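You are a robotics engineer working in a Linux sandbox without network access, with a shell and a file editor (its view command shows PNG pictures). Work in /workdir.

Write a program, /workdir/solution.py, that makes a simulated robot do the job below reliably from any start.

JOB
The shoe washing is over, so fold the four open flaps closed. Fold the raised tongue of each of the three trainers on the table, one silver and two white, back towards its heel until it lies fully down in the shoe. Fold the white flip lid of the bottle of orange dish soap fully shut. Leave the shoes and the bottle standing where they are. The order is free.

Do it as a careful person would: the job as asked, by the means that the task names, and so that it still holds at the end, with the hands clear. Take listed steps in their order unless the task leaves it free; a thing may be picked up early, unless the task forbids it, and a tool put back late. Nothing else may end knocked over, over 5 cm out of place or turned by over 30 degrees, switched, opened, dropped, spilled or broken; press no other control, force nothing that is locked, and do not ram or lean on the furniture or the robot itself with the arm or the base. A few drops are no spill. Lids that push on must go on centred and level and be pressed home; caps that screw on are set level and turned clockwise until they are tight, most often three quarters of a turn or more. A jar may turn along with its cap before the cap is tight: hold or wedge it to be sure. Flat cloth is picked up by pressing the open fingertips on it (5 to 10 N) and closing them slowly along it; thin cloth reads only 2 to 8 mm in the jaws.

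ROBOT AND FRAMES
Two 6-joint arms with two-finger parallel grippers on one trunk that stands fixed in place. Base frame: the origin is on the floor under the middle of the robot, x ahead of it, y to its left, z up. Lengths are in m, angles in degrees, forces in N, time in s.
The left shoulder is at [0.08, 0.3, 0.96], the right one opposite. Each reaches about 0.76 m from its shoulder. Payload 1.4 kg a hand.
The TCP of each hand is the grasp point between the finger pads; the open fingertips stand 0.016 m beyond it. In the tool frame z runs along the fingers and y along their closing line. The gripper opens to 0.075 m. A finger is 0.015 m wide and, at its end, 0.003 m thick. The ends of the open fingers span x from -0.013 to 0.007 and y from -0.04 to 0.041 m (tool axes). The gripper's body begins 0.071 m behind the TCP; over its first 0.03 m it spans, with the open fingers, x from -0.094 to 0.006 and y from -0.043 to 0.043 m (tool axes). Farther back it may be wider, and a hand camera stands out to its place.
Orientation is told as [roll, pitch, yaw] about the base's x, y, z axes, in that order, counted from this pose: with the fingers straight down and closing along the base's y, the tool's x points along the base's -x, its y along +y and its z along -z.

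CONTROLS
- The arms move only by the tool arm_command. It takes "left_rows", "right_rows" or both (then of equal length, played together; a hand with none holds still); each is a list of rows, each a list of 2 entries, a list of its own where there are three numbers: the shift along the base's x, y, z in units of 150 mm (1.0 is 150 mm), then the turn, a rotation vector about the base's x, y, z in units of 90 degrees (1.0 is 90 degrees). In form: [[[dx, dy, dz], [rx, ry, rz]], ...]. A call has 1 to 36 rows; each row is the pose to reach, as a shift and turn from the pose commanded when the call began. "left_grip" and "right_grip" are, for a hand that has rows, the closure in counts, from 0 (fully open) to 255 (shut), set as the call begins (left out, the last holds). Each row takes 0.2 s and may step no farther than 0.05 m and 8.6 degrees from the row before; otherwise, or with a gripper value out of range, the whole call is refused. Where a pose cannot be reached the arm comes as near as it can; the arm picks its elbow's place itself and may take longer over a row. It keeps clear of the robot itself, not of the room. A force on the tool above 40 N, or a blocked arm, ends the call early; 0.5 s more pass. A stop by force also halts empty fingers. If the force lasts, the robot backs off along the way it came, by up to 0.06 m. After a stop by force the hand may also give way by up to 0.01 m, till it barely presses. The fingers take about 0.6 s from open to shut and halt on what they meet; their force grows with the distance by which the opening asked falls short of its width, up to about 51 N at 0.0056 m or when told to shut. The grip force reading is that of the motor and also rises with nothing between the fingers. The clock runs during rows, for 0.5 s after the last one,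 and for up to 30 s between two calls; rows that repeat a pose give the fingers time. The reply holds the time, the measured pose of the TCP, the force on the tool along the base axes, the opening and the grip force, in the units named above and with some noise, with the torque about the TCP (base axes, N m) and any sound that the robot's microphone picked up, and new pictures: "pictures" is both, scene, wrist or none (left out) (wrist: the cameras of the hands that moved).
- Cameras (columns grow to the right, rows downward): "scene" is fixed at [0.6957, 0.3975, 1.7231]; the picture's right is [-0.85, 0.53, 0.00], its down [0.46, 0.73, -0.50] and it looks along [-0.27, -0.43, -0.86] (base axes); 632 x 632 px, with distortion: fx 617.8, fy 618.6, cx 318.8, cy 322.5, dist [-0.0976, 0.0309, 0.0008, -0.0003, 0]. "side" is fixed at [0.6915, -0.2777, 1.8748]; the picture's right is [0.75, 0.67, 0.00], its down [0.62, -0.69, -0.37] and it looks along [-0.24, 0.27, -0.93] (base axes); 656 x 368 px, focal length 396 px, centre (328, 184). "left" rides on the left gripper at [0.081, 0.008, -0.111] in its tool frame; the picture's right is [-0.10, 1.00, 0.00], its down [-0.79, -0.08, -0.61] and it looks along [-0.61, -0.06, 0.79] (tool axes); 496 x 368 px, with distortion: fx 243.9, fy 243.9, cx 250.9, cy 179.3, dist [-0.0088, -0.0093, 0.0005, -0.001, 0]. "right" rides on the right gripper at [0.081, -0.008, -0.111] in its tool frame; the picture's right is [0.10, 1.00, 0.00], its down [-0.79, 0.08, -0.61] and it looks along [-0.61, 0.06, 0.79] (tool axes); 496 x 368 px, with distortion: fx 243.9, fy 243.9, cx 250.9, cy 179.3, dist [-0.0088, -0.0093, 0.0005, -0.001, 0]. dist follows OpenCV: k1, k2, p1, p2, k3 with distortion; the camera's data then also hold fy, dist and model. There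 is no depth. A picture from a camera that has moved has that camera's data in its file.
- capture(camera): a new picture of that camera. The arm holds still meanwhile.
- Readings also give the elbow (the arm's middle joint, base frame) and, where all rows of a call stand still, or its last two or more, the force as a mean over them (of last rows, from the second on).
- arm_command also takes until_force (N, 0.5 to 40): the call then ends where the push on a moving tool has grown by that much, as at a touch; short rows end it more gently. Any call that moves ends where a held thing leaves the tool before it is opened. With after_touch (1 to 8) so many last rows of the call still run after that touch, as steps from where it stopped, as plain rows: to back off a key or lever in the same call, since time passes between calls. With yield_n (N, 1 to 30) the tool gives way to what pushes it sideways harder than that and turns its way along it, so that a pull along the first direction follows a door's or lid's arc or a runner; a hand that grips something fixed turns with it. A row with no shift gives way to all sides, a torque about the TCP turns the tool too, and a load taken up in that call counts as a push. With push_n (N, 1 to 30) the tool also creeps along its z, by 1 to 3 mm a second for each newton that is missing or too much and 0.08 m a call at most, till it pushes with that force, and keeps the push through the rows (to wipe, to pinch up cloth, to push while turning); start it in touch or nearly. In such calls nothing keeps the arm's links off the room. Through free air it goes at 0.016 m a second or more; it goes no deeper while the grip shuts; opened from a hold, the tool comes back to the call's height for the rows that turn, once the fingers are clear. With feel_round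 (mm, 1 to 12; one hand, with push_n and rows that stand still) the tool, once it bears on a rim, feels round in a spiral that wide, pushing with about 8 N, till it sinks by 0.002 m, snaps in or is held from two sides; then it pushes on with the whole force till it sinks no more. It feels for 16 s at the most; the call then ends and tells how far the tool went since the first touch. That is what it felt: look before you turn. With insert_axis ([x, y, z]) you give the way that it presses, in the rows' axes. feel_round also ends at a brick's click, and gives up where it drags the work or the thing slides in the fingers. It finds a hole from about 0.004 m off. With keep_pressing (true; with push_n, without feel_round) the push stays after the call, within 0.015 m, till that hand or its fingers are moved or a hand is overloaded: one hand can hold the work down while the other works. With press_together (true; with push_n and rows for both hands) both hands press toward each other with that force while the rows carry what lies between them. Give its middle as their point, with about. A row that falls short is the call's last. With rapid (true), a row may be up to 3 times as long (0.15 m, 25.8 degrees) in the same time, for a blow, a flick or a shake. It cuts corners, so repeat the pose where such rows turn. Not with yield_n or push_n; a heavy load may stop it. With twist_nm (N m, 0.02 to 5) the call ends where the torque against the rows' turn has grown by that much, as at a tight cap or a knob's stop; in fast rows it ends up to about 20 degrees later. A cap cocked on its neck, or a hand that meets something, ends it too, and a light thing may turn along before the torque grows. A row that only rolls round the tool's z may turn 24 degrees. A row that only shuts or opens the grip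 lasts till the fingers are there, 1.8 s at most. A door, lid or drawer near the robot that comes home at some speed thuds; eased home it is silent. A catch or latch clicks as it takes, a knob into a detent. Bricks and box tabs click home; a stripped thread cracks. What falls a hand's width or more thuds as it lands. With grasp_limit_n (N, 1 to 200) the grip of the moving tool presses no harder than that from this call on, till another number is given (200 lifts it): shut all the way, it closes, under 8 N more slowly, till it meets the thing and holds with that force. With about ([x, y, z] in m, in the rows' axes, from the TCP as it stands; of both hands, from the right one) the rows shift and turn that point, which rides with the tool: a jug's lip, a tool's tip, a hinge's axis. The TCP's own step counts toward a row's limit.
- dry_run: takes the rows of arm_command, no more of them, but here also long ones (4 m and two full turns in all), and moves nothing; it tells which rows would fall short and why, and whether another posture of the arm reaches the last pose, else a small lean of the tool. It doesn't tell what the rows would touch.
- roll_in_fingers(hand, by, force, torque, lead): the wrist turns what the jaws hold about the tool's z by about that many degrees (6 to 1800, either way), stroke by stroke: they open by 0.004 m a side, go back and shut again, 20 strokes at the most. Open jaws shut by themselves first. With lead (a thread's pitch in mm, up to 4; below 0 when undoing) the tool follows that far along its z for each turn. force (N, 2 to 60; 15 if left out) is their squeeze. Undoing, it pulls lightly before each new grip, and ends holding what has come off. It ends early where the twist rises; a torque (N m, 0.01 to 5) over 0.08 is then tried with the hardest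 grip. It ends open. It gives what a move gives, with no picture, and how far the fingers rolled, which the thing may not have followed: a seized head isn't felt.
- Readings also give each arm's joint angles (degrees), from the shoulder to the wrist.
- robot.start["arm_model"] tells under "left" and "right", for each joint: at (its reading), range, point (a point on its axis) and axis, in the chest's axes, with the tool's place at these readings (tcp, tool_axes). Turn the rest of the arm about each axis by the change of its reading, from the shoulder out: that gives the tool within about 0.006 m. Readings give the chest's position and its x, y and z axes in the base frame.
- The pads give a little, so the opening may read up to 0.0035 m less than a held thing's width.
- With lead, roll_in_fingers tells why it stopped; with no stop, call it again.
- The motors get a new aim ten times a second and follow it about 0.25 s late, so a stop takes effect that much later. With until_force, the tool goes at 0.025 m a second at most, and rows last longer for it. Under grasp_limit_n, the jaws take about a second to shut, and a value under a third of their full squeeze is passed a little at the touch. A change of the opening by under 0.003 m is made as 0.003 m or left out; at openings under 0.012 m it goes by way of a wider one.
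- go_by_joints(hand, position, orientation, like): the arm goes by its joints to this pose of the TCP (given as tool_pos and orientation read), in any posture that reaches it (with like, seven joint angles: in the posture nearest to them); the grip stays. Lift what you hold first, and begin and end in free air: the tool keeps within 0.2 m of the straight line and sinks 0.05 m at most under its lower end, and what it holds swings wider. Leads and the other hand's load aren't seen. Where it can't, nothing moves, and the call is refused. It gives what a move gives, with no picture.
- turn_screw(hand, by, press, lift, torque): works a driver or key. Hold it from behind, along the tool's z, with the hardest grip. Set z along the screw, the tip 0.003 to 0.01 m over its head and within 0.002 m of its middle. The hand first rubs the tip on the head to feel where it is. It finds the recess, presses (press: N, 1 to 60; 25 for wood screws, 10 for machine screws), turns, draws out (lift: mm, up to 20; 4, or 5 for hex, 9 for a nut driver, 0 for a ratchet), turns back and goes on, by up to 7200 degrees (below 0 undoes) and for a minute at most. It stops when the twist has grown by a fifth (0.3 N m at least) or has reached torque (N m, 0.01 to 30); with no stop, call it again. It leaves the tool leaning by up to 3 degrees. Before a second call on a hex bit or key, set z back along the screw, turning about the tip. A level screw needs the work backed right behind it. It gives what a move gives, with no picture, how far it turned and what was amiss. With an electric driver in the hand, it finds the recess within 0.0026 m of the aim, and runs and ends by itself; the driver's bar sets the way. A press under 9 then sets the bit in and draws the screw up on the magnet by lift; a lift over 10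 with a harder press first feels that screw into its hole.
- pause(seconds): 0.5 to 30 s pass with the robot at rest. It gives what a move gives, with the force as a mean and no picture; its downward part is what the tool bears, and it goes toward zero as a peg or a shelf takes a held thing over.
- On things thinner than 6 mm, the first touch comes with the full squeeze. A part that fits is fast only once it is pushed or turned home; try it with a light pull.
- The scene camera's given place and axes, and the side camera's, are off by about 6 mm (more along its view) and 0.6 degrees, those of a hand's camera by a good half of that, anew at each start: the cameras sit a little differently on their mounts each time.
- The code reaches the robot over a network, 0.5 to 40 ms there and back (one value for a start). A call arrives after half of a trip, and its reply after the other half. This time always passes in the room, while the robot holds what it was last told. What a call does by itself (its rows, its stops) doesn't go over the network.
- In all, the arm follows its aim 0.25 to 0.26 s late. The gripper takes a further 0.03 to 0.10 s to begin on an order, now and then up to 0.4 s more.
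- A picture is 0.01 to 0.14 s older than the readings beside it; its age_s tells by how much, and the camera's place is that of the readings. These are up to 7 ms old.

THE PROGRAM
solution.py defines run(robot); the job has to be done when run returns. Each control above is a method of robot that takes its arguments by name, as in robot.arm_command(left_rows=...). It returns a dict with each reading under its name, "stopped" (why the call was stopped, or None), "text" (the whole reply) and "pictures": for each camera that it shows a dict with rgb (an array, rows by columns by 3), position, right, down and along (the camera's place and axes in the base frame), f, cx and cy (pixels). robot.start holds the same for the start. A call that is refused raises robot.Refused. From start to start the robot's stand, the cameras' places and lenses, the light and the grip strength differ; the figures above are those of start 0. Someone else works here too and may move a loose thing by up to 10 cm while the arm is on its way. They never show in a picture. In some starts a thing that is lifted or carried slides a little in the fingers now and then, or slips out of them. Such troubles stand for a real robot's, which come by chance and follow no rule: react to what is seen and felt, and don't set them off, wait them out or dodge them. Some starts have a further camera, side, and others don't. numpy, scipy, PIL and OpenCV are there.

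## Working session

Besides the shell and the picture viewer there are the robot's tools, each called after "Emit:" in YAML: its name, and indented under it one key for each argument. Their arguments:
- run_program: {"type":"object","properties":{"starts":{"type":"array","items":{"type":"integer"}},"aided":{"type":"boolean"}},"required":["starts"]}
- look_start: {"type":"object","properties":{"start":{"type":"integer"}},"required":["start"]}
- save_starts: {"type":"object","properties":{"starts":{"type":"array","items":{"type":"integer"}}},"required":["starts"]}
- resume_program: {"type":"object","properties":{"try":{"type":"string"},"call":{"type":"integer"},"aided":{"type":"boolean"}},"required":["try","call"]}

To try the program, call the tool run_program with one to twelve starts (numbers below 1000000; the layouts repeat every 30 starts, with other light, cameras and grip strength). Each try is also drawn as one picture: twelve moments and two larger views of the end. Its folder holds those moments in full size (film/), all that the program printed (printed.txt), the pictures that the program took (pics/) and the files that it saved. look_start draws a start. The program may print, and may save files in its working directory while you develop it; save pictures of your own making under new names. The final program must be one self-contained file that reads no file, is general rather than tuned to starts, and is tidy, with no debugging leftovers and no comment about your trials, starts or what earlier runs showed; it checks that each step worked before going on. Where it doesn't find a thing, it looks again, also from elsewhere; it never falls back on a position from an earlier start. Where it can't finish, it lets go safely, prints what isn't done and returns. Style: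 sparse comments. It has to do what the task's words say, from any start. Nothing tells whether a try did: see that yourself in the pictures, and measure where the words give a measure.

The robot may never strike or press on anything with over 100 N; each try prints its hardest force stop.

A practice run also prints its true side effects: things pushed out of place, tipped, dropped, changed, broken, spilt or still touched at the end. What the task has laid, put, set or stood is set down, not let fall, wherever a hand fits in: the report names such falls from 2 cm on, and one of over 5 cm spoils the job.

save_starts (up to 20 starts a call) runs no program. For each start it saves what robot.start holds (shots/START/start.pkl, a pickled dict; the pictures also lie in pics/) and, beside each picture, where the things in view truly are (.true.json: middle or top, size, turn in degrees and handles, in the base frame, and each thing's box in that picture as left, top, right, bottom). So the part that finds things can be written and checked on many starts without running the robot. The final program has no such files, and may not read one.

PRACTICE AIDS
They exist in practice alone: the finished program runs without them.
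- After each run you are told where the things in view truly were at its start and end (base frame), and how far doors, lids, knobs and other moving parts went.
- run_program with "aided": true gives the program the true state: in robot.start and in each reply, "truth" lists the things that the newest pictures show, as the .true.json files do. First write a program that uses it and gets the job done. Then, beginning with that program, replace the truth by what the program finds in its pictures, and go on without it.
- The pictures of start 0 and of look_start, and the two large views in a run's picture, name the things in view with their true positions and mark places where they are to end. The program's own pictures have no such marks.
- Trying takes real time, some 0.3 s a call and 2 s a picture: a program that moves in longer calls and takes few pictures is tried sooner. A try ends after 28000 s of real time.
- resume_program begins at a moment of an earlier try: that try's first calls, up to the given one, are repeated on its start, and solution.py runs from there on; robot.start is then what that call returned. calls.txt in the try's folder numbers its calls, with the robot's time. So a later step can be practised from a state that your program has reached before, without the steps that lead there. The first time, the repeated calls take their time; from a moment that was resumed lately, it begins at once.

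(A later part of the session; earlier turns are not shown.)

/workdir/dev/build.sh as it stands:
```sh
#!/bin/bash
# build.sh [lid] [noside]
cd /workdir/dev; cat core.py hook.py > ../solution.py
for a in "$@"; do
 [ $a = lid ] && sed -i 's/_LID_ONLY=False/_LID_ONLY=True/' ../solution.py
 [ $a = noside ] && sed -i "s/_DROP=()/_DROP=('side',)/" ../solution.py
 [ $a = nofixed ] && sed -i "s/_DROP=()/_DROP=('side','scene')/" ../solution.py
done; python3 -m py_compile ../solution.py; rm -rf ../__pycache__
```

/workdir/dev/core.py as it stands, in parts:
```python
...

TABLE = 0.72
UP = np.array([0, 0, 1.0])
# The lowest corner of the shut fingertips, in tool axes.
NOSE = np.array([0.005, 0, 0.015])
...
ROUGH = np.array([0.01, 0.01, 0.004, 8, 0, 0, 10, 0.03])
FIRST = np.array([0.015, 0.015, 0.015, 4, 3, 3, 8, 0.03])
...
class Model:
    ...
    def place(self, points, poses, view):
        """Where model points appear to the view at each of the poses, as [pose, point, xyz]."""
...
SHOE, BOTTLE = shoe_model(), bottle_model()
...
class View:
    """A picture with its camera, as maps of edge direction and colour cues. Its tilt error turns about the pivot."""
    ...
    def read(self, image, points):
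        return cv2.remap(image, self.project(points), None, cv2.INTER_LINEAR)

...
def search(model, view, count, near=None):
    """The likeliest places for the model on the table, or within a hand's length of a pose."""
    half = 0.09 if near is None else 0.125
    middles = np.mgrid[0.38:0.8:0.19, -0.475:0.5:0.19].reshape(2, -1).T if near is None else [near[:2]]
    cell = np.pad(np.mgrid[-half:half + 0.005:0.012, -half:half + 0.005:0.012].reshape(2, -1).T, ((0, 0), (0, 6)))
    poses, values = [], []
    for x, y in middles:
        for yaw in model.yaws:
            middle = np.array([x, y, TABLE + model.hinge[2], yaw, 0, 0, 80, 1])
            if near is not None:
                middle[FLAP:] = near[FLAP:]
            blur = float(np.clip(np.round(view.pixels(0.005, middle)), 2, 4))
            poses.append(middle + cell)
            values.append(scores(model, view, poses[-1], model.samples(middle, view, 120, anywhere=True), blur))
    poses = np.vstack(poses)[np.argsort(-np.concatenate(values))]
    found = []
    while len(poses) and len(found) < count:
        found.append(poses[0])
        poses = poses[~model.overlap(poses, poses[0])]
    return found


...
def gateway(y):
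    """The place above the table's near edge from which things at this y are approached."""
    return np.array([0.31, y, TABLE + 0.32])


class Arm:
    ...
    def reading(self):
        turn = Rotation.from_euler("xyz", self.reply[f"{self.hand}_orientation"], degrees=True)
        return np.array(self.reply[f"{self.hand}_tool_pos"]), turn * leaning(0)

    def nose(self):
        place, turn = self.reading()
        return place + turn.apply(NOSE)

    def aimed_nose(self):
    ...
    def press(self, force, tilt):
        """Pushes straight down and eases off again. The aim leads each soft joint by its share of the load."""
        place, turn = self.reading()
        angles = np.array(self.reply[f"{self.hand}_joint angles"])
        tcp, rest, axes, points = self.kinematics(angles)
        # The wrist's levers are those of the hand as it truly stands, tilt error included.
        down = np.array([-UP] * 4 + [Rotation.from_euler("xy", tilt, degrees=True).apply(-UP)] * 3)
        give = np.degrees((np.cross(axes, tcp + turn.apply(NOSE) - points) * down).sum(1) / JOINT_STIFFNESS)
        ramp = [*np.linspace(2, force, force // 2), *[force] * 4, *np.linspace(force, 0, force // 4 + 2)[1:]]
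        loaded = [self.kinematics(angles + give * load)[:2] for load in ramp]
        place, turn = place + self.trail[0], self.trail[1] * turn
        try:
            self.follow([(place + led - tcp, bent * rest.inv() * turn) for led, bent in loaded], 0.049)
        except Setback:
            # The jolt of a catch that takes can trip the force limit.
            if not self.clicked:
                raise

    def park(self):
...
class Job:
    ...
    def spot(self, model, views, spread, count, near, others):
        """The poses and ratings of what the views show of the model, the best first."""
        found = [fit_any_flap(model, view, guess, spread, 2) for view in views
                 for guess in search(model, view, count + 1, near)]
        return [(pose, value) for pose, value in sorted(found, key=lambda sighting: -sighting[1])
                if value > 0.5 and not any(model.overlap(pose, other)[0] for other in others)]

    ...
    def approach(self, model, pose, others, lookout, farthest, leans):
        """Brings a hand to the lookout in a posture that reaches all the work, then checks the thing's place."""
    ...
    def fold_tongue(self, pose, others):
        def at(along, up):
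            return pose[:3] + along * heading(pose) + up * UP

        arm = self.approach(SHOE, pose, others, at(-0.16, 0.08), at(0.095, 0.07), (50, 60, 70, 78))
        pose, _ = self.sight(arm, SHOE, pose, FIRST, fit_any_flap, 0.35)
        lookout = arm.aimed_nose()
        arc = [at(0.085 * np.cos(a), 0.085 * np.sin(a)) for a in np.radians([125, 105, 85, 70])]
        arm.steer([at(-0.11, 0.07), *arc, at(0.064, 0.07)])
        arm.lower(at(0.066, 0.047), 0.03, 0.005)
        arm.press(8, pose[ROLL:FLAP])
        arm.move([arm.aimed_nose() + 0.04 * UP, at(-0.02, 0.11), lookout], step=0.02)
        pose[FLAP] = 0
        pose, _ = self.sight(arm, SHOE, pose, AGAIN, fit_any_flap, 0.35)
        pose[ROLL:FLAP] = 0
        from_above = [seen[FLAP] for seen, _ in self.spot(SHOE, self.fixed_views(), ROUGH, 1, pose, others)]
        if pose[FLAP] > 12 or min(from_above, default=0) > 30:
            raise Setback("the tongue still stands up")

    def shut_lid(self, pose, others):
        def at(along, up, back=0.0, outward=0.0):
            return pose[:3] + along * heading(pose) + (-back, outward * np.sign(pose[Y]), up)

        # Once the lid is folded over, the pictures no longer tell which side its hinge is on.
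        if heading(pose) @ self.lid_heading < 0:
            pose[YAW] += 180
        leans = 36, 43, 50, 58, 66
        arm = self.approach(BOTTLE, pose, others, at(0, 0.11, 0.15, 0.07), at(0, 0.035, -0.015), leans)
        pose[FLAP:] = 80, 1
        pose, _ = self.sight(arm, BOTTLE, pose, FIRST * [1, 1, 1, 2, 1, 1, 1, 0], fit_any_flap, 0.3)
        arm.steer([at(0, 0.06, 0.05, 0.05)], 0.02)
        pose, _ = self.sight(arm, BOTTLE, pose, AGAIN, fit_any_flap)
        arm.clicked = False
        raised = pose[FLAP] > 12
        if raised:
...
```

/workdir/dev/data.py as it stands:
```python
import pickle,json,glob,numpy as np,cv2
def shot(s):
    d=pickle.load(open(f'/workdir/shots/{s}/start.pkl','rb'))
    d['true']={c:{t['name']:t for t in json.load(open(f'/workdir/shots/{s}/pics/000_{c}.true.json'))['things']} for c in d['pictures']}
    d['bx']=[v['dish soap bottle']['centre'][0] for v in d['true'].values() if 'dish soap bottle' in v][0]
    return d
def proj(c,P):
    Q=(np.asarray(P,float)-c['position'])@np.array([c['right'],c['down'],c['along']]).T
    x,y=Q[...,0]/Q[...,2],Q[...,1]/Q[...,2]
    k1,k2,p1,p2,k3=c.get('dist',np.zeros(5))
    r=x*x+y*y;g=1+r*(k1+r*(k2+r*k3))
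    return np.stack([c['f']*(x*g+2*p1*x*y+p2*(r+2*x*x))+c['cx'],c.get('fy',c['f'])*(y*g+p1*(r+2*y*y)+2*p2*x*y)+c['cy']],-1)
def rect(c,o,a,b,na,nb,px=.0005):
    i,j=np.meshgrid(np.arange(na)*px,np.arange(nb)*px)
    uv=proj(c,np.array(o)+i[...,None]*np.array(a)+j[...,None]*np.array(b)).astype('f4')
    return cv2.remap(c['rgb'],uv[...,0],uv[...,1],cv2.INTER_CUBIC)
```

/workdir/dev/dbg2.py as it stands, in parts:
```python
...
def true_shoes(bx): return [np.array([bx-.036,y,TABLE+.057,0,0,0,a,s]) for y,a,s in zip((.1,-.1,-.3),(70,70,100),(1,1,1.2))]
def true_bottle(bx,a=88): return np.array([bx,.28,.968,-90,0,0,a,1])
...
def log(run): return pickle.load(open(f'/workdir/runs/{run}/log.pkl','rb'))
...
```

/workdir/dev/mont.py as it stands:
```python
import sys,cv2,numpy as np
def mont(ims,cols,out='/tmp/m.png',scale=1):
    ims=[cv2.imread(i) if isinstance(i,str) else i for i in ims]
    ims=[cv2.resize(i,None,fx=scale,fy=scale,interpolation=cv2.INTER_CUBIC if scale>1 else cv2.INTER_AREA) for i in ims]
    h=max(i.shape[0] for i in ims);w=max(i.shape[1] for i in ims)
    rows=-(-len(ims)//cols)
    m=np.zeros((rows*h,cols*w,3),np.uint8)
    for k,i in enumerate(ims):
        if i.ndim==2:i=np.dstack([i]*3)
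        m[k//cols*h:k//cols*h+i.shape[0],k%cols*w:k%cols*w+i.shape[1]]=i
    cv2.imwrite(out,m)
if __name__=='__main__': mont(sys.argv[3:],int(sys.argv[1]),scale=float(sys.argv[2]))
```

Emit:
run_program:
  starts: [17,18,19]
  aided: true

```text
start 17: the program ran to its end; ended at 225 s after 124 calls; force stops 0; side effects: none; picture: runs/016_start17/film.png
truly, at the start (base frame, m): silver trainer tongue middle [0.472, -0.3, 0.831], turned to 100.1 degrees (shut 0.0, open 150.0); white left trainer tongue middle [0.504, -0.1, 0.832], turned to 70.0 degrees (shut 0.0, open 150.0); white right trainer tongue middle [0.504, 0.1, 0.832], turned to 70.0 degrees (shut 0.0, open 150.0); dish soap flip lid middle [0.55, 0.302, 0.987], turned to 88.0 degrees (shut 0.0, open 150.0); dish soap bottle middle [0.55, 0.28, 0.843], turned 90.0 degrees; white right trainer middle [0.572, 0.099, 0.774], turned -180.0 degrees; green brush pot middle [0.7, 0.418, 0.763], turned 90.0 degrees; silver trainer middle [0.572, -0.301, 0.775], turned -180.0 degrees; red brush pot middle [0.682, 0.518, 0.763], turned 90.0 degrees
truly, at the end (base frame, m): silver trainer tongue middle [0.573, -0.301, 0.81], turned to -0.0 degrees (shut 0.0, open 150.0); white left trainer tongue middle [0.563, -0.1, 0.805], turned to -0.0 degrees (shut 0.0, open 150.0); white right trainer tongue middle [0.565, 0.099, 0.805], turned to -0.0 degrees (shut 0.0, open 150.0); dish soap flip lid middle [0.55, 0.28, 0.973], turned to -0.0 degrees (shut 0.0, open 150.0); dish soap bottle middle [0.55, 0.28, 0.843], turned 90.0 degrees
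truly, parts that move: silver trainer tongue turns from 0 (shut) to 150 (open) degrees: 100.1 at the start, -0 to 100.1 on the way, -0 at the end; white left trainer tongue turns from 0 (shut) to 150 (open) degrees: 70 at the start, -0 to 70 on the way, -0 at the end; white right trainer tongue turns from 0 (shut) to 150 (open) degrees: 70 at the start, -0 to 70 on the way, -0 at the end; dish soap flip lid turns from 0 (shut) to 150 (open) degrees: 88 at the start, -0 to 88 on the way, -0 at the end
All four flaps are shut.
t225 cpu39 [] ['20']

start 18: the program ran to its end; ended at 418 s after 255 calls; force stops 1, the hardest at 40 N; side effects: none; picture: runs/016_start18/film.png
truly, at the start (base frame, m): silver trainer tongue middle [0.522, -0.3, 0.831], turned to 100.1 degrees (shut 0.0, open 150.0); white left trainer tongue middle [0.554, -0.1, 0.832], turned to 70.0 degrees (shut 0.0, open 150.0); white right trainer tongue middle [0.554, 0.1, 0.832], turned to 70.0 degrees (shut 0.0, open 150.0); dish soap flip lid middle [0.6, 0.302, 0.987], turned to 88.0 degrees (shut 0.0, open 150.0); dish soap bottle middle [0.6, 0.28, 0.843], turned 90.0 degrees; white right trainer middle [0.622, 0.099, 0.774], turned -180.0 degrees; green brush pot middle [0.75, 0.418, 0.763], turned 90.0 degrees; silver trainer middle [0.622, -0.301, 0.775], turned -180.0 degrees; red brush pot middle [0.732, 0.518, 0.763], turned 90.0 degrees
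truly, at the end (base frame, m): silver trainer tongue middle [0.623, -0.301, 0.81], turned to -0.0 degrees (shut 0.0, open 150.0); white left trainer tongue middle [0.613, -0.1, 0.805], turned to -0.0 degrees (shut 0.0, open 150.0); white right trainer tongue middle [0.613, 0.1, 0.805], turned to -0.0 degrees (shut 0.0, open 150.0); dish soap flip lid middle [0.6, 0.28, 0.973], turned to -0.0 degrees (shut 0.0, open 150.0); dish soap bottle middle [0.6, 0.28, 0.843], turned 90.0 degrees
truly, parts that move: silver trainer tongue turns from 0 (shut) to 150 (open) degrees: 100.1 at the start, -0 to 100.1 on the way, -0 at the end; white left trainer tongue turns from 0 (shut) to 150 (open) degrees: 70 at the start, -0 to 70 on the way, -0 at the end; white right trainer tongue turns from 0 (shut) to 150 (open) degrees: 70 at the start, -0 to 70 on the way, -0 at the end; dish soap flip lid turns from 0 (shut) to 150 (open) degrees: 88 at the start, -0 to 88 on the way, -0 at the end
All four flaps are shut.
t418 cpu63 ['SETBACK shut_lid the left arm was stopped', 'SETBACK shut_lid the left arm was stopped', "SETBACK shut_lid the hand's camera didn't show it where expected"] ['32']

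start 19: the program ran to its end; ended at 314 s after 293 calls; force stops 0; side effects: none; picture: runs/016_start19/film.png
truly, at the start (base frame, m): silver trainer tongue middle [0.422, -0.3, 0.831], turned to 100.1 degrees (shut 0.0, open 150.0); white left trainer tongue middle [0.454, -0.1, 0.832], turned to 70.0 degrees (shut 0.0, open 150.0); white right trainer tongue middle [0.454, 0.1, 0.832], turned to 70.0 degrees (shut 0.0, open 150.0); dish soap flip lid middle [0.5, 0.302, 0.987], turned to 88.0 degrees (shut 0.0, open 150.0); silver trainer middle [0.522, -0.301, 0.775], turned -180.0 degrees; dish soap bottle middle [0.5, 0.28, 0.843], turned 90.0 degrees; white left trainer middle [0.522, -0.099, 0.774], turned 180.0 degrees; white right trainer middle [0.522, 0.099, 0.774], turned -180.0 degrees; green brush pot middle [0.65, 0.418, 0.763], turned 90.0 degrees; red brush pot middle [0.632, 0.518, 0.763], turned 90.0 degrees
truly, at the end (base frame, m): silver trainer tongue middle [0.523, -0.301, 0.81], turned to -0.0 degrees (shut 0.0, open 150.0); white left trainer tongue middle [0.454, -0.1, 0.832], turned to 70.0 degrees (shut 0.0, open 150.0); white right trainer tongue middle [0.514, 0.099, 0.805], turned to -0.0 degrees (shut 0.0, open 150.0); dish soap flip lid middle [0.5, 0.28, 0.973], turned to -0.0 degrees (shut 0.0, open 150.0); dish soap bottle middle [0.5, 0.28, 0.843], turned 90.0 degrees; silver trainer middle [0.523, -0.302, 0.775], turned -180.0 degrees; red brush pot middle [0.632, 0.518, 0.763], turned 90.0 degrees
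truly, parts that move: silver trainer tongue turns from 0 (shut) to 150 (open) degrees: 100.1 at the start, -0 to 100.1 on the way, -0 at the end; white left trainer tongue turns from 0 (shut) to 150 (open) degrees: 70 at the start, 70 to 70 on the way, 70 at the end; white right trainer tongue turns from 0 (shut) to 150 (open) degrees: 70 at the start, -0 to 70 on the way, -0 at the end; dish soap flip lid turns from 0 (shut) to 150 (open) degrees: 88 at the start, -0 to 88 on the way, -0 at the end
Not done: the trainer's tongue at y = -0.09: it is out of reach
t314 cpu64 ['SETBACK fold_tongue it is out of reach', 'SETBACK fold_tongue it is out of reach', 'SETBACK fold_tongue it is out of reach', 'SETBACK fold_tongue it is out of reach', 'SETBACK fold_tongue it is out of reach', 'SETBACK fold_tongue the left arm fell short', 'SETBACK fold_tongue the tongue still stands up'] ['20']
```

```bash
cd /workdir; grep -v '^mount\|^spot [0-9]*$' runs/016_start18/log.txt | sed -n '/posture left \[ 0.59/,$p' | cut -c1-190 | grep -v settle | head -70
```

```text
posture left [ 0.59  0.   -0.81]
sight 42 l [595 282 962 -87.5 -1.1 1.5 9.3 1.00] d [8 -8 1 2.6 -1.1 1.5 -70.7 0.00] v0.77 true 6.1 t367 gap 0.21
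sight 43 l [597 281 964 -87.3 -1.2 1.7 6.2 1.00] d [1 -1 2 0.2 -0.1 0.1 -3.1 0.00] v0.71 true 6.1 t371 gap 0.33
sight 44 l [596 280 965 -87.5 -1.0 2.1 5.9 1.00] d [-0 -2 1 -0.2 0.2 0.4 -0.4 0.00] v0.39 true 6.1 t375 gap 0.51
  lower: nose-point [1.9, -0.3, 0.9] lag [5.8, 0.5, 0.2] z/lag 11/-10 8/-11 5/-11 2/-11 2/-8 1/-5 1/-3 1/0
  press 12 tilt [-1.   2.1] crept [-0.4, -0.6, 0.2] False
  press 16 tilt [-1.   2.1] crept [0.6, 0.2, 0.2] False
  press 20 tilt [-1.   2.1] crept [0.6, -0.6, 0.0] False
  press 24 tilt [-1.   2.1] crept [-0.8, 0.1, 0.1] False
  press 28 tilt [-1.   2.1] crept [-0.5, -0.0, 0.4] False
  REPLY stopped in row 17 (left hand): the force on the tool passed its limit at 40 N (the readings are from after the stop); the commanded pose is now the measured one click []
  press 32 tilt [-1.   2.1] crept [0.4, -0.9, -3.6] True
sight 45 l [597 282 963 -87.5 -1.0 1.8 3.0 1.00] d [1 3 -1 -0.0 0.0 -0.3 1.0 0.00] v0.32 true -0.0 t412 gap 0.03
```

```bash
cd /workdir; grep -v '^mount\|^spot [0-9]*$' runs/016_start19/log.txt | cut -c1-330 | grep -v settle | awk '!/REPLY/ || n++<14' | head -60
```

```text
  REPLY None None ['left hand out of reach, approached as far as the arm can: row 3 (row 3: joint 4 at its end (1 is at the shoulder); short by 0.005 m and 0.0 degrees)']
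spot 1 [506 -350 783 9.7 1.6 -1.1 105.5 1.20] 0.79 [847 -22 773 -58.1 0.2 -0.2 109.0 1.00] 0.78 [460 88 771 5.8 0.2 -0.8 65.0 1.00] 0.73 [478 -112 783 0.1 0.6 -0.9 70.0 0.99] 0.60
spot 3 [490 -304 782 0.1 -0.3 -0.1 104.7 1.20] 1.18
posture right [ 0.77  0.   -0.64]
sight 5 r [465 -307 791 0.1 0.4 -1.3 86.1 1.00] d [-25 -3 9 0.1 0.4 -1.3 -18.6 -0.20] v0.75 true 100.1 t35 
  REPLY None thud []
  lower: nose-point [3.2, 0.1, -0.1] lag [6.9, -0.2, 15.4] z/lag 21/2 14/-0 10/0 6/1 3/4 1/6 0/11 -0/15
  press 8 tilt [ 0.4 -1.3] crept [-5.7, 0.7, -6.3] False
sight 6 r [467 -306 796 1.2 -0.1 -1.4 10.9 1.00] d [1 0 4 1.1 -0.5 -0.1 10.9 0.00] v0.75 true -0.0 t54 
  REPLY None None ['left hand out of reach, approached as far as the arm can: row 2 (row 2: joint 4 at its end (1 is at the shoulder); short by 0.012 m and 0.0 degrees)']
  REPLY None None ['right hand out of reach, approached as far as the arm can: row 2 (row 2: joint 4 at its end (1 is at the shoulder); short by 0.008 m and 0.0 degrees)']
spot 10 [928 103 778 57.8 1.1 -0.5 95.0 1.00] 0.63 [848 91 785 58.2 0.8 -4.4 15.0 1.20] 0.55
  REPLY None None ['left hand would fall short: row 2, 3 (row 2: the arm is stretched; short by 0.246 m and 0.0 degrees; no clear posture reaches the last pose from here)']
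  REPLY None None ['left hand would fall short: row 2, 3 (row 2: the arm is stretched; short by 0.188 m and 0.0 degrees; no clear posture reaches the last pose from here)']
  REPLY None None ['left hand would fall short: row 2, 3 (row 2: the arm is stretched; short by 0.141 m and 0.0 degrees; no clear posture reaches the last pose from here)']
  REPLY None None ['left hand would fall short: row 2, 3 (row 2: the arm is stretched; short by 0.116 m and 0.0 degrees; no clear posture reaches the last pose from here)']
  REPLY None None ['left hand would fall short: row 2, 3 (row 2: the arm is stretched; short by 0.212 m and 0.0 degrees; no clear posture reaches the last pose from here)']
  REPLY None None ['left hand would fall short: row 2, 3 (row 2: the arm is stretched; short by 0.156 m and 0.0 degrees; no clear posture reaches the last pose from here)']
  REPLY None None ['left hand would fall short: row 2, 3 (row 2: the arm is stretched; short by 0.113 m and 0.0 degrees; no clear posture reaches the last pose from here)']
  REPLY None None ['left hand would fall short: row 2, 3 (row 2: the arm is stretched; short by 0.09 m and 0.0 degrees; no clear posture reaches the last pose from here)']
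  REPLY None None ['left hand would fall short: row 1, 2, 3 (row 1: joint 4 at its end (1 is at the shoulder); short by 0.037 m and 2.0 degrees; no clear posture reaches the last pose from here)']
  REPLY None None ['left hand would fall short: row 1, 2, 3 (row 1: joint 4 at its end (1 is at the shoulder); short by 0.042 m and 3.0 degrees; no clear posture reaches the last pose from here)']
SETBACK fold_tongue it is out of reach
spot 12 [850 -23 775 -56.6 0.0 0.0 115.6 1.20] 0.82
SETBACK fold_tongue it is out of reach
spot 15 [920 103 779 58.6 0.3 -1.0 95.0 1.00] 0.72
SETBACK fold_tongue it is out of reach
spot 17 [841 -13 771 -58.3 -1.0 -0.1 110.9 1.20] 0.76
SETBACK fold_tongue it is out of reach
spot 19 [851 -92 777 -49.5 1.1 -1.4 80.0 1.00] 0.59
SETBACK fold_tongue it is out of reach
spot 21 [456 87 772 6.0 -0.0 -0.8 64.7 1.00] 0.79
posture left [ 0.69  0.32 -0.64]
sight 23 l [464 94 768 3.5 -2.9 -1.4 71.0 1.00] d [8 7 -4 -2.4 -2.9 -1.4 6.3 -0.00] v0.43 true 70.0 t151 
SETBACK fold_tongue the left arm fell short
spot 25 [459 86 772 6.3 0.2 -0.3 66.0 1.00] 0.76
posture right [ 0.77  0.   -0.64]
sight 27 r [461 108 789 5.9 4.9 -1.1 65.4 1.20] d [1 22 17 -0.4 4.9 -1.1 -0.7 0.20] v0.51 true 70.0 t175 
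  lower: nose-point [0.9, 0.5, 8.4] lag [3.7, 3.4, 21.5] z/lag 25/8 20/8 19/12 14/12 9/12 9/17 8/21
  press 8 tilt [ 4.9 -1.1] crept [-2.3, -0.1, -1.5] False
sight 28 r [459 108 790 6.6 5.0 -1.4 15.7 1.20] d [-1 0 1 0.7 0.1 -0.2 15.7 0.00] v0.53 true -0.0 t194 
SETBACK fold_tongue the tongue still stands up
spot 31 [459 100 780 3.9 -2.1 -0.1 4.0 1.02] 0.56
posture left [ 0.77 -0.   -0.64]
sight 33 l [463 90 779 4.5 -2.8 1.4 3.9 1.00] d [5 -10 -2 0.6 -2.8 1.4 -0.1 -0.02] v0.59 true -0.0 t216 
  lower: nose-point [3.5, -1.7, 7.1] lag [4.9, 0.7, 10.1] z/lag 22/-5 15/-7 12/-5 7/-5 7/-0 7/5 7/10
  press 8 tilt [-2.8  1.4] crept [0.2, 0.2, 0.8] False
sight 34 l [465 89 779 4.0 -2.9 1.4 4.1 1.00] d [2 -1 0 -0.5 -0.1 0.0 4.1 0.00] v0.60 true -0.0 t236 
spot 37 [491 282 971 -87.9 -1.7 -0.9 86.7 1.00] 0.74
spot 39 [503 283 973 -70.6 0.1 -0.5 0.4 1.00] 0.67
posture left [ 0.59  0.   -0.81]
sight 41 l [497 285 974 -85.4 -1.3 -1.5 86.9 1.00] d [-7 1 1 -14.8 -1.3 -1.5 6.9 0.00] v0.78 true 88.0 t264 gap 0.02
sight 42 l [497 282 974 -85.8 -1.7 -1.6 86.8 1.00] d [1 -3 0 -0.4 -0.4 -0.1 -0.1 0.00] v0.76 true 88.0 t267 gap 0.01
sight 43 l [499 280 974 -86.0 -1.8 -1.6 86.6 1.00] d [2 -1 -1 -0.2 -0.1 0.0 -0.2 0.00] v0.45 true 88.0 t270 gap 0.02
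  lower: nose-point [3.6, 0.0, 0.7] lag [7.8, 1.7, 2.2] z/lag 14/-5 12/-5 10/-4 6/-5 2/-5 1/-4 0/-1 1/2
sight 44 l [497 278 974 -86.2 -2.1 -1.1 5.8 1.00] d [-3 -2 0 -0.2 -0.3 0.5 -0.2 0.00] v0.39 true 6.1 t284 gap 0.51
  lower: nose-point [2.8, -0.8, 0.5] lag [5.9, 2.1, 0.9] z/lag 12/-8 10/-8 7/-8 2/-10 1/-8 1/-5 0/-2 0/1
  press 12 tilt [-2.1 -1.1] crept [-0.3, 0.4, 0.5] False
  press 16 tilt [-2.1 -1.1] crept [-0.2, -0.1, 0.1] False
  press 20 tilt [-2.1 -1.1] crept [-0.8, -0.2, -2.7] True
```

```bash
cd /workdir; grep -v '^mount\|^spot [0-9]*$' runs/016_start18/log.txt | awk '/^sight/{n++} n>=6' | cut -c1-210 | grep -v 'settle\|fall short' | head -48; grep -n "fell short" -B3 runs/016_start19/log.txt | cut -c1-330
```

```text
sight 18 l [568 106 765 2.7 -1.7 -0.5 -0.8 0.99] d [9 -4 5 -1.1 0.1 0.0 -0.8 0.00] v0.66 true -0.0 t140 
spot 21 [581 289 962 -87.9 0.8 0.7 80.1 1.00] 0.75 [600 296 968 293.0 -0.6 3.2 80.1 1.00] 0.69
spot 23 [630 272 969 270.9 1.5 5.2 100.0 1.00] 0.93 [589 282 959 -65.2 -0.1 0.7 45.0 1.00] 0.92
posture left [ 0.68 -0.   -0.73]
sight 25 l [599 281 962 274.1 -0.9 2.2 88.0 1.00] d [-31 9 -6 3.2 -0.9 2.2 8.0 0.00] v0.56 true 88.0 t169 gap 0.01
sight 26 l [599 280 963 274.2 -0.9 1.9 89.1 1.00] d [-0 -0 0 0.1 0.0 -0.3 1.1 0.00] v0.49 true 88.0 t172 gap 0.03
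sight 27 l [599 279 963 273.9 -0.8 2.4 88.7 1.00] d [0 -1 0 -0.3 0.1 0.5 -0.4 0.00] v0.37 true 88.0 t176 gap 0.03
  lower: nose-point [2.9, -0.7, 1.4] lag [7.6, -0.9, 2.8] z/lag 13/-7 13/-3 13/-1 6/-4 4/-4 2/-3 2/0 1/3
sight 28 l [598 280 963 273.7 -1.0 2.7 5.1 1.00] d [-1 0 -0 -0.2 -0.2 0.3 -0.9 0.00] v0.37 true 6.1 t189 gap 0.61
  lower: nose-point [2.8, -0.0, 1.6] lag [10.0, -0.3, 7.2] z/lag 11/-1 7/-3 3/-3 2/-1 2/2 2/4 2/7
  press 12 tilt [-1.   2.7] crept [2.8, 3.1, -0.7] False
  lower: nose-point [4.1, -0.7, 1.8] lag [7.0, 1.0, -0.2] z/lag 5/-9 4/-7 2/-6 2/-3 2/-0
  press 16 tilt [-1.   2.7] crept [0.3, -0.3, 2.4] False
  lower: nose-point [1.6, -0.1, 1.7] lag [4.5, -0.2, -2.6] z/lag 9/-11 7/-10 4/-10 2/-8 2/-5 2/-3
  press 20 tilt [-1.   2.7] crept [-3.1, 1.6, 0.0] False
  press 24 tilt [-1.   2.7] crept [-4.7, 1.0, 1.2] False
  lower: nose-point [5.5, -0.8, 1.0] lag [7.7, -0.2, 8.6] z/lag 11/1 8/1 6/1 3/1 1/3 1/6 1/9
  press 28 tilt [-1.   2.7] crept [6.1, 1.6, -0.3] False
  lower: nose-point [1.0, -0.7, 1.7] lag [1.6, 1.2, -6.1] z/lag 6/-14 7/-10 3/-11 3/-8 2/-6
  REPLY stopped in row 19 (left hand): the arm was blocked (hand on something outside); the commanded pose is now the measured one None []
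  press 32 tilt [-1.   2.7] crept [-5.0, 7.6, -1.6] False
SETBACK shut_lid the left arm was stopped
  REPLY None None ['left hand out of reach, approached as far as the arm can: row 3 (row 3: joint 4 at its end (1 is at the shoulder); short by 0.005 m and 0.0 degrees)']
spot 30 [633 275 966 -89.2 1.1 5.5 5.0 1.00] 1.00 [573 278 955 152.4 -0.1 0.0 65.0 1.00] 0.77
posture left [ 0.68  0.   -0.73]
sight 32 l [601 280 962 -87.5 -1.0 2.3 6.9 1.00] d [-32 5 -4 1.7 -1.0 2.3 -73.1 0.00] v0.53 true 6.1 t269 gap 0.28
sight 33 l [599 281 962 -87.5 -1.0 2.0 6.5 1.00] d [-1 0 0 0.0 -0.1 -0.4 -0.4 0.00] v0.52 true 6.1 t273 gap 0.43
sight 34 l [598 280 962 -87.5 -1.1 2.5 4.9 1.00] d [-1 -1 0 -0.0 -0.1 0.5 -1.6 0.00] v0.33 true 6.1 t277 gap 0.57
  lower: nose-point [2.1, -0.3, 2.4] lag [5.6, -1.4, -0.4] z/lag 11/-9 8/-10 5/-10 5/-7 3/-6 2/-3 2/-0
  press 12 tilt [-1.1  2.5] crept [-1.8, 3.1, -0.2] False
  press 16 tilt [-1.1  2.5] crept [-0.8, 2.5, -0.3] False
  lower: nose-point [2.8, -0.6, 1.7] lag [8.5, -0.6, 5.0] z/lag 13/-5 8/-7 7/-5 3/-5 2/-3 2/-1 2/2 2/5
  press 20 tilt [-1.1  2.5] crept [1.4, 2.9, -0.2] False
  lower: nose-point [1.8, -0.4, 1.4] lag [7.1, 2.1, 2.3] z/lag 10/-7 5/-9 4/-8 2/-6 2/-3 2/-1 1/2
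  press 24 tilt [-1.1  2.5] crept [-0.9, 1.4, 2.6] False
  lower: nose-point [3.2, 0.2, 1.3] lag [6.6, 0.2, 1.2] z/lag 9/-9 7/-8 7/-5 3/-6 2/-4 2/-2 1/1
  press 28 tilt [-1.1  2.5] crept [-2.8, 0.5, 1.0] False
  REPLY stopped in row 18 (left hand): the arm was blocked (hand on something outside); the commanded pose is now the measured one None []
  press 32 tilt [-1.1  2.5] crept [1.7, 15.3, 0.5] False
SETBACK shut_lid the left arm was stopped
  REPLY None None ['left hand out of reach, approached as far as the arm can: row 3 (row 3: joint 4 at its end (1 is at the shoulder); short by 0.005 m and 0.0 degrees)']
spot 36 [641 266 964 298.2 1.8 6.0 35.0 1.00] 1.00 [571 280 965 153.6 -0.2 1.2 80.0 1.00] 0.74
posture left [ 0.68  0.   -0.73]
sight 38 l [595 282 965 281.5 -1.0 2.2 5.1 1.00] d [-46 16 1 -16.7 -1.0 2.2 -74.9 0.00] v0.39 true 6.1 t350 gap 0.31
SETBACK shut_lid the hand's camera didn't show it where expected
spot 40 [587 290 961 -90.1 -0.9 0.9 65.0 1.00] 1.11 [642 268 963 297.7 1.1 6.2 30.0 1.00] 0.98
posture left [ 0.59  0.   -0.81]
sight 42 l [595 282 962 -87.5 -1.1 1.5 9.3 1.00] d [8 -8 1 2.6 -1.1 1.5 -70.7 0.00] v0.77 true 6.1 t367 gap 0.21
173-posture left [ 0.69  0.32 -0.64]
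174-sight 23 l [464 94 768 3.5 -2.9 -1.4 71.0 1.00] d [8 7 -4 -2.4 -2.9 -1.4 6.3 -0.00] v0.43 true 70.0 t151 
175-  REPLY None None ["left hand out of reach, approached as far as the arm can: row 1 (row 1: the arm would meet the robot's body; short by 0.006 m and 0.0 degrees)"]
176:SETBACK fold_tongue the left arm fell short
```

View /workdir/runs/016_start18/film.png

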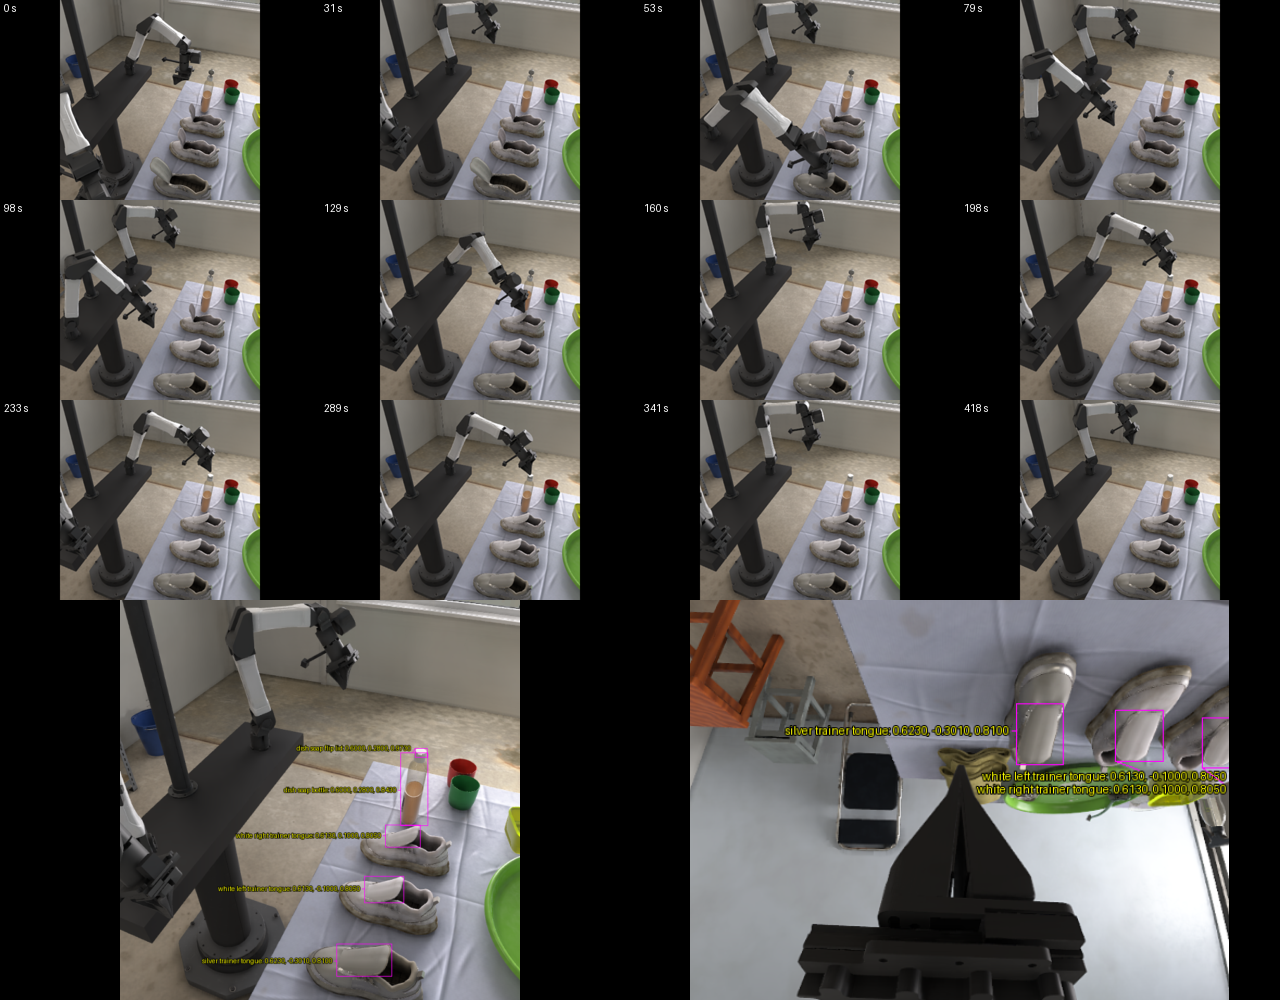

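```bash
cd /workdir; awk '$2>148 && $2<160' runs/016_start19/calls.txt | grep -v dry_run; cd dev; python3 - <<'E'
s=open('core.py').read()
def rep(a,b):
    global s
    assert s.count(a)==1,(s.count(a),a)
    s=s.replace(a,b)
rep("*[force] * 4,","*[force] * 2,")
rep('''        except Setback:
            # The jolt of a catch that takes can trip the force limit.
            if not self.clicked:
                raise
''','''        except Setback:
            # A firm push, or the jolt of a catch that takes, may stop the arm with the fingertip still in place.
            if np.linalg.norm(self.nose() - start) > 0.02:
                raise
''')
rep('''        place, turn = self.reading()
        angles = np.array(self.reply[f"{self.hand}_joint angles"])
''','''        (place, turn), start = self.reading(), self.nose()
        angles = np.array(self.reply[f"{self.hand}_joint angles"])
''')
rep("leans = 36, 43, 50, 58, 66","leans = 36, 39, 43, 50, 58, 66")
rep('''        arm = self.approach(SHOE, pose, others, at(-0.16, 0.08), at(0.095, 0.07), (50, 60, 70, 78))
''','''        cramped = max(0.0, gateway(0)[X] + 0.005 - at(-0.16, 0)[X])
        lookout = at(-0.16 + cramped, 0.08 + cramped)
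        arm = self.approach(SHOE, pose, others, lookout, at(0.095, 0.07), (50, 60, 70, 78))
''')
rep("    middles = np.mgrid[0.38:0.8:0.19, -0.475:0.5:0.19].reshape(2, -1).T if near is None else [near[:2]]",
    "    middles = np.mgrid[0.38:0.8:0.19, -0.475:0.5:0.19].reshape(2, -1).T if near is None else [near[:2]]")
rep('''    poses = np.vstack(poses)[np.argsort(-np.concatenate(values))]
    found = []
''','''    poses = np.vstack(poses)[np.argsort(-np.concatenate(values))]
    poses, found = poses[poses[:, X] < FARTHEST], []
''')
rep('''TABLE = 0.72
''','''TABLE = 0.72
FARTHEST = 0.74
''')
open('core.py','w').write(s)
E
cat > t7.py <<'E'
from dbg2 import *
for run,bx in (('016_start17',.55),('016_start18',.6),('016_start19',.5)):
    for l in log(run):
        if l['kind']!='spot' or not l['pics']: continue
        m=SHOE if l['model']=='S' else BOTTLE
        if l['near'] is not None and l['near'][0]>.8: continue
        T=true_shoes(bx) if m is SHOE else [true_bottle(bx)]
        p=l['pics'][0];ax=np.array([p['right'],p['down'],p['along']])
        nose=np.array(p['position'])+ax.T@np.array([0,-.017,.146])
        v=View(p,nose)
        f=Job.spot(None,m,[v],FIRST,3 if m is SHOE else 1,None,[])
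        print(run,l['model'],np.round(p['position'][1],2),*['%.2f(%.0f,%.0f y%.0f f%.0f e%.0f)'%(val,q[0]*1e3,q[1]*1e3,q[3],q[6],1e3*min(np.linalg.norm((q-t)[:2]) for t in T)) for q,val in f])
E
OMP_NUM_THREADS=1 python3 t7.py
```

```text
190 150.8 s arm_command
191 150.8 s capture
192 153.0 s arm_command
193 154.3 s arm_command
194 158.6 s arm_command
016_start17 S 0.21 0.83(511,-294 y3 f100 e7) 0.78(515,107 y1 f67 e7) 0.71(513,-85 y1 f67 e15) 0.53(580,279 y8 f75 e190)
016_start17 S -0.22 1.04(487,-303 y3 f91 e27) 0.82(492,-106 y-1 f64 e23) 0.67(487,81 y2 f65 e33)
016_start17 S 0.2 0.77(520,105 y5 f67 e7) 0.71(521,-297 y4 f-0 e7) 0.70(505,-89 y7 f69 e14)
016_start17 S -0.03 0.78(498,-97 y-1 f63 e16) 0.74(497,-291 y2 f-2 e20) 0.63(497,82 y6 f-1 e25) 0.59(516,265 y44 f78 e165)
016_start17 B 0.21 0.81(546,282 y-88 f84 e4)
016_start17 B 0.37 0.58(540,291 y-117 f90 e15) 0.52(461,304 y-38 f104 e92)
016_start18 S 0.21 0.74(552,-268 y6 f86 e34) 0.72(559,-67 y0 f69 e33) 0.68(559,102 y5 f74 e6) 0.52(620,294 y11 f84 e201)
016_start18 S -0.2 1.05(562,-292 y2 f95 e8) 0.76(610,138 y-0 f79 e60) 0.67(595,-94 y1 f70 e32) 0.57(666,351 y46 f8 e271)
016_start18 S 0.02 0.78(550,103 y4 f74 e14) 0.75(550,-264 y2 f-2 e39) 0.69(551,-73 y0 f65 e29) 0.56(616,314 y44 f59 e220)
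016_start18 S 0.21 0.71(550,-259 y3 f-2 e43) 0.71(559,100 y5 f73 e5) 0.59(552,-68 y-3 f2 e34)
016_start18 B 0.21 0.75(586,290 y-88 f82 e17) 0.69(605,295 y293 f85 e16)
016_start18 B 0.38 0.62(637,276 y-91 f-1 e37) 0.56(577,293 y113 f96 e26)
016_start18 B 0.36 0.62(586,298 y-91 f99 e23)
016_start18 B 0.36 0.63(583,302 y-89 f107 e28)
016_start18 B 0.36 0.61(590,294 y-92 f91 e17)
016_start19 S 0.21 0.83(502,-346 y8 f106 e60) 0.75(456,91 y6 f65 e11) 0.59(488,-119 y8 f71 e30)
016_start19 S -0.28 1.01(481,-307 y3 f90 e18) 0.77(477,-115 y-0 f75 e20) 0.69(483,96 y3 f75 e19)
016_start19 S 0.18 0.77(454,90 y6 f64 e14) 0.75(498,-321 y2 f-1 e40) 0.59(480,-117 y9 f69 e23) 0.52(518,289 y10 f68 e196)
016_start19 S 0.18 0.78(454,92 y6 f65 e13) 0.76(497,-322 y2 f-2 e40) 0.61(476,-105 y1 f71 e13) 0.51(531,284 y31 f67 e195)
016_start19 S 0.18 0.73(497,-323 y2 f-2 e41) 0.57(471,-102 y-0 f70 e8) 0.56(513,276 y32 f47 e182) 0.54(456,100 y4 f5 e8)
016_start19 B 0.21 0.75(487,285 y-88 f87 e14) 0.62(523,288 y297 f65 e24)
016_start19 B 0.37 0.61(499,289 y-71 f80 e9)
```

```bash
cd /workdir/dev; python3 - <<'E'
s=open('core.py').read()
def rep(a,b):
    global s
    assert s.count(a)==1,(s.count(a),a)
    s=s.replace(a,b)
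rep('''        return [(pose, value) for pose, value in sorted(found, key=lambda sighting: -sighting[1])
                if value > 0.5 and''','''        least = 0.5 if spread is ROUGH else 0.6
        return [(pose, value) for pose, value in sorted(found, key=lambda sighting: -sighting[1])
                if value > least and''')
open('core.py','w').write(s)
E
./build.sh lid noside; sed -i 's/leans = 36, 39, 43, 50/leans = 43, 50/' ../solution.py
```

```text
(no output)
```

Emit:
run_program:
  starts: [18,16]
  aided: true

```text
start 18: the program ran to its end; ended at 119 s after 81 calls; force stops 1, the hardest at 40 N; side effects: none; picture: runs/017_start18/film.png
truly, at the start (base frame, m): silver trainer tongue middle [0.522, -0.3, 0.831], turned to 100.1 degrees (shut 0.0, open 150.0); white left trainer tongue middle [0.554, -0.1, 0.832], turned to 70.0 degrees (shut 0.0, open 150.0); white right trainer tongue middle [0.554, 0.1, 0.832], turned to 70.0 degrees (shut 0.0, open 150.0); dish soap flip lid middle [0.6, 0.302, 0.987], turned to 88.0 degrees (shut 0.0, open 150.0); dish soap bottle middle [0.6, 0.28, 0.843], turned 90.0 degrees; white right trainer middle [0.622, 0.099, 0.774], turned -180.0 degrees; green brush pot middle [0.75, 0.418, 0.763], turned 90.0 degrees; silver trainer middle [0.622, -0.301, 0.775], turned -180.0 degrees; red brush pot middle [0.732, 0.518, 0.763], turned 90.0 degrees
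truly, at the end (base frame, m): silver trainer tongue middle [0.522, -0.3, 0.831], turned to 100.1 degrees (shut 0.0, open 150.0); white left trainer tongue middle [0.554, -0.1, 0.832], turned to 70.0 degrees (shut 0.0, open 150.0); white right trainer tongue middle [0.554, 0.1, 0.832], turned to 70.0 degrees (shut 0.0, open 150.0); dish soap flip lid middle [0.6, 0.28, 0.973], turned to -0.0 degrees (shut 0.0, open 150.0); dish soap bottle middle [0.6, 0.28, 0.843], turned 90.0 degrees
truly, parts that move: silver trainer tongue turns from 0 (shut) to 150 (open) degrees: 100.1 at the start, 100.1 to 100.1 on the way, 100.1 at the end; white left trainer tongue turns from 0 (shut) to 150 (open) degrees: 70 at the start, 70 to 70 on the way, 70 at the end; white right trainer tongue turns from 0 (shut) to 150 (open) degrees: 70 at the start, 70 to 70 on the way, 70 at the end; dish soap flip lid turns from 0 (shut) to 150 (open) degrees: 88 at the start, -0 to 88 on the way, -0 at the end
Not done: None
t119 cpu21 [] ['40']

start 16: the program ran to its end; ended at 335 s after 256 calls; force stops 0; side effects: none; picture: runs/017_start16/film.png
truly, at the start (base frame, m): silver trainer tongue middle [0.422, -0.3, 0.831], turned to 100.1 degrees (shut 0.0, open 150.0); white left trainer tongue middle [0.454, -0.1, 0.832], turned to 70.0 degrees (shut 0.0, open 150.0); white right trainer tongue middle [0.454, 0.1, 0.832], turned to 70.0 degrees (shut 0.0, open 150.0); dish soap flip lid middle [0.5, 0.302, 0.987], turned to 88.0 degrees (shut 0.0, open 150.0); silver trainer middle [0.522, -0.301, 0.775], turned -180.0 degrees; dish soap bottle middle [0.5, 0.28, 0.843], turned 90.0 degrees; white left trainer middle [0.522, -0.099, 0.774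], turned 180.0 degrees; white right trainer middle [0.522, 0.099, 0.774], turned -180.0 degrees; green brush pot middle [0.65, 0.418, 0.763], turned 90.0 degrees; red brush pot middle [0.632, 0.518, 0.763], turned 90.0 degrees
truly, at the end (base frame, m): silver trainer tongue middle [0.422, -0.3, 0.831], turned to 100.1 degrees (shut 0.0, open 150.0); white left trainer tongue middle [0.454, -0.1, 0.832], turned to 70.0 degrees (shut 0.0, open 150.0); white right trainer tongue middle [0.454, 0.1, 0.832], turned to 70.0 degrees (shut 0.0, open 150.0); dish soap flip lid middle [0.499, 0.28, 0.973], turned to -0.0 degrees (shut 0.0, open 150.0); dish soap bottle middle [0.499, 0.28, 0.843], turned 90.0 degrees; silver trainer middle [0.522, -0.301, 0.775], turned -180.0 degrees; red brush pot middle [0.632, 0.518, 0.763], turned 90.0 degrees
truly, parts that move: silver trainer tongue turns from 0 (shut) to 150 (open) degrees: 100.1 at the start, 100.1 to 100.1 on the way, 100.1 at the end; white left trainer tongue turns from 0 (shut) to 150 (open) degrees: 70 at the start, 70 to 70 on the way, 70 at the end; white right trainer tongue turns from 0 (shut) to 150 (open) degrees: 70 at the start, 70 to 70 on the way, 70 at the end; dish soap flip lid turns from 0 (shut) to 150 (open) degrees: 88 at the start, -0 to 88 on the way, -0 at the end
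Not done: None
t335 cpu48 ['SETBACK shut_lid nothing was felt under the fingertip', 'SETBACK shut_lid nothing was felt under the fingertip', 'MOVED dish soap bottle [0.5, 0.28, 0.843] [0.507, 0.279, 0.845] 90.0 90.0', 'MOVED dish soap bottle [0.507, 0.279, 0.845] [0.499, 0.28, 0.843] 90.0 90.0'] ['40']
```

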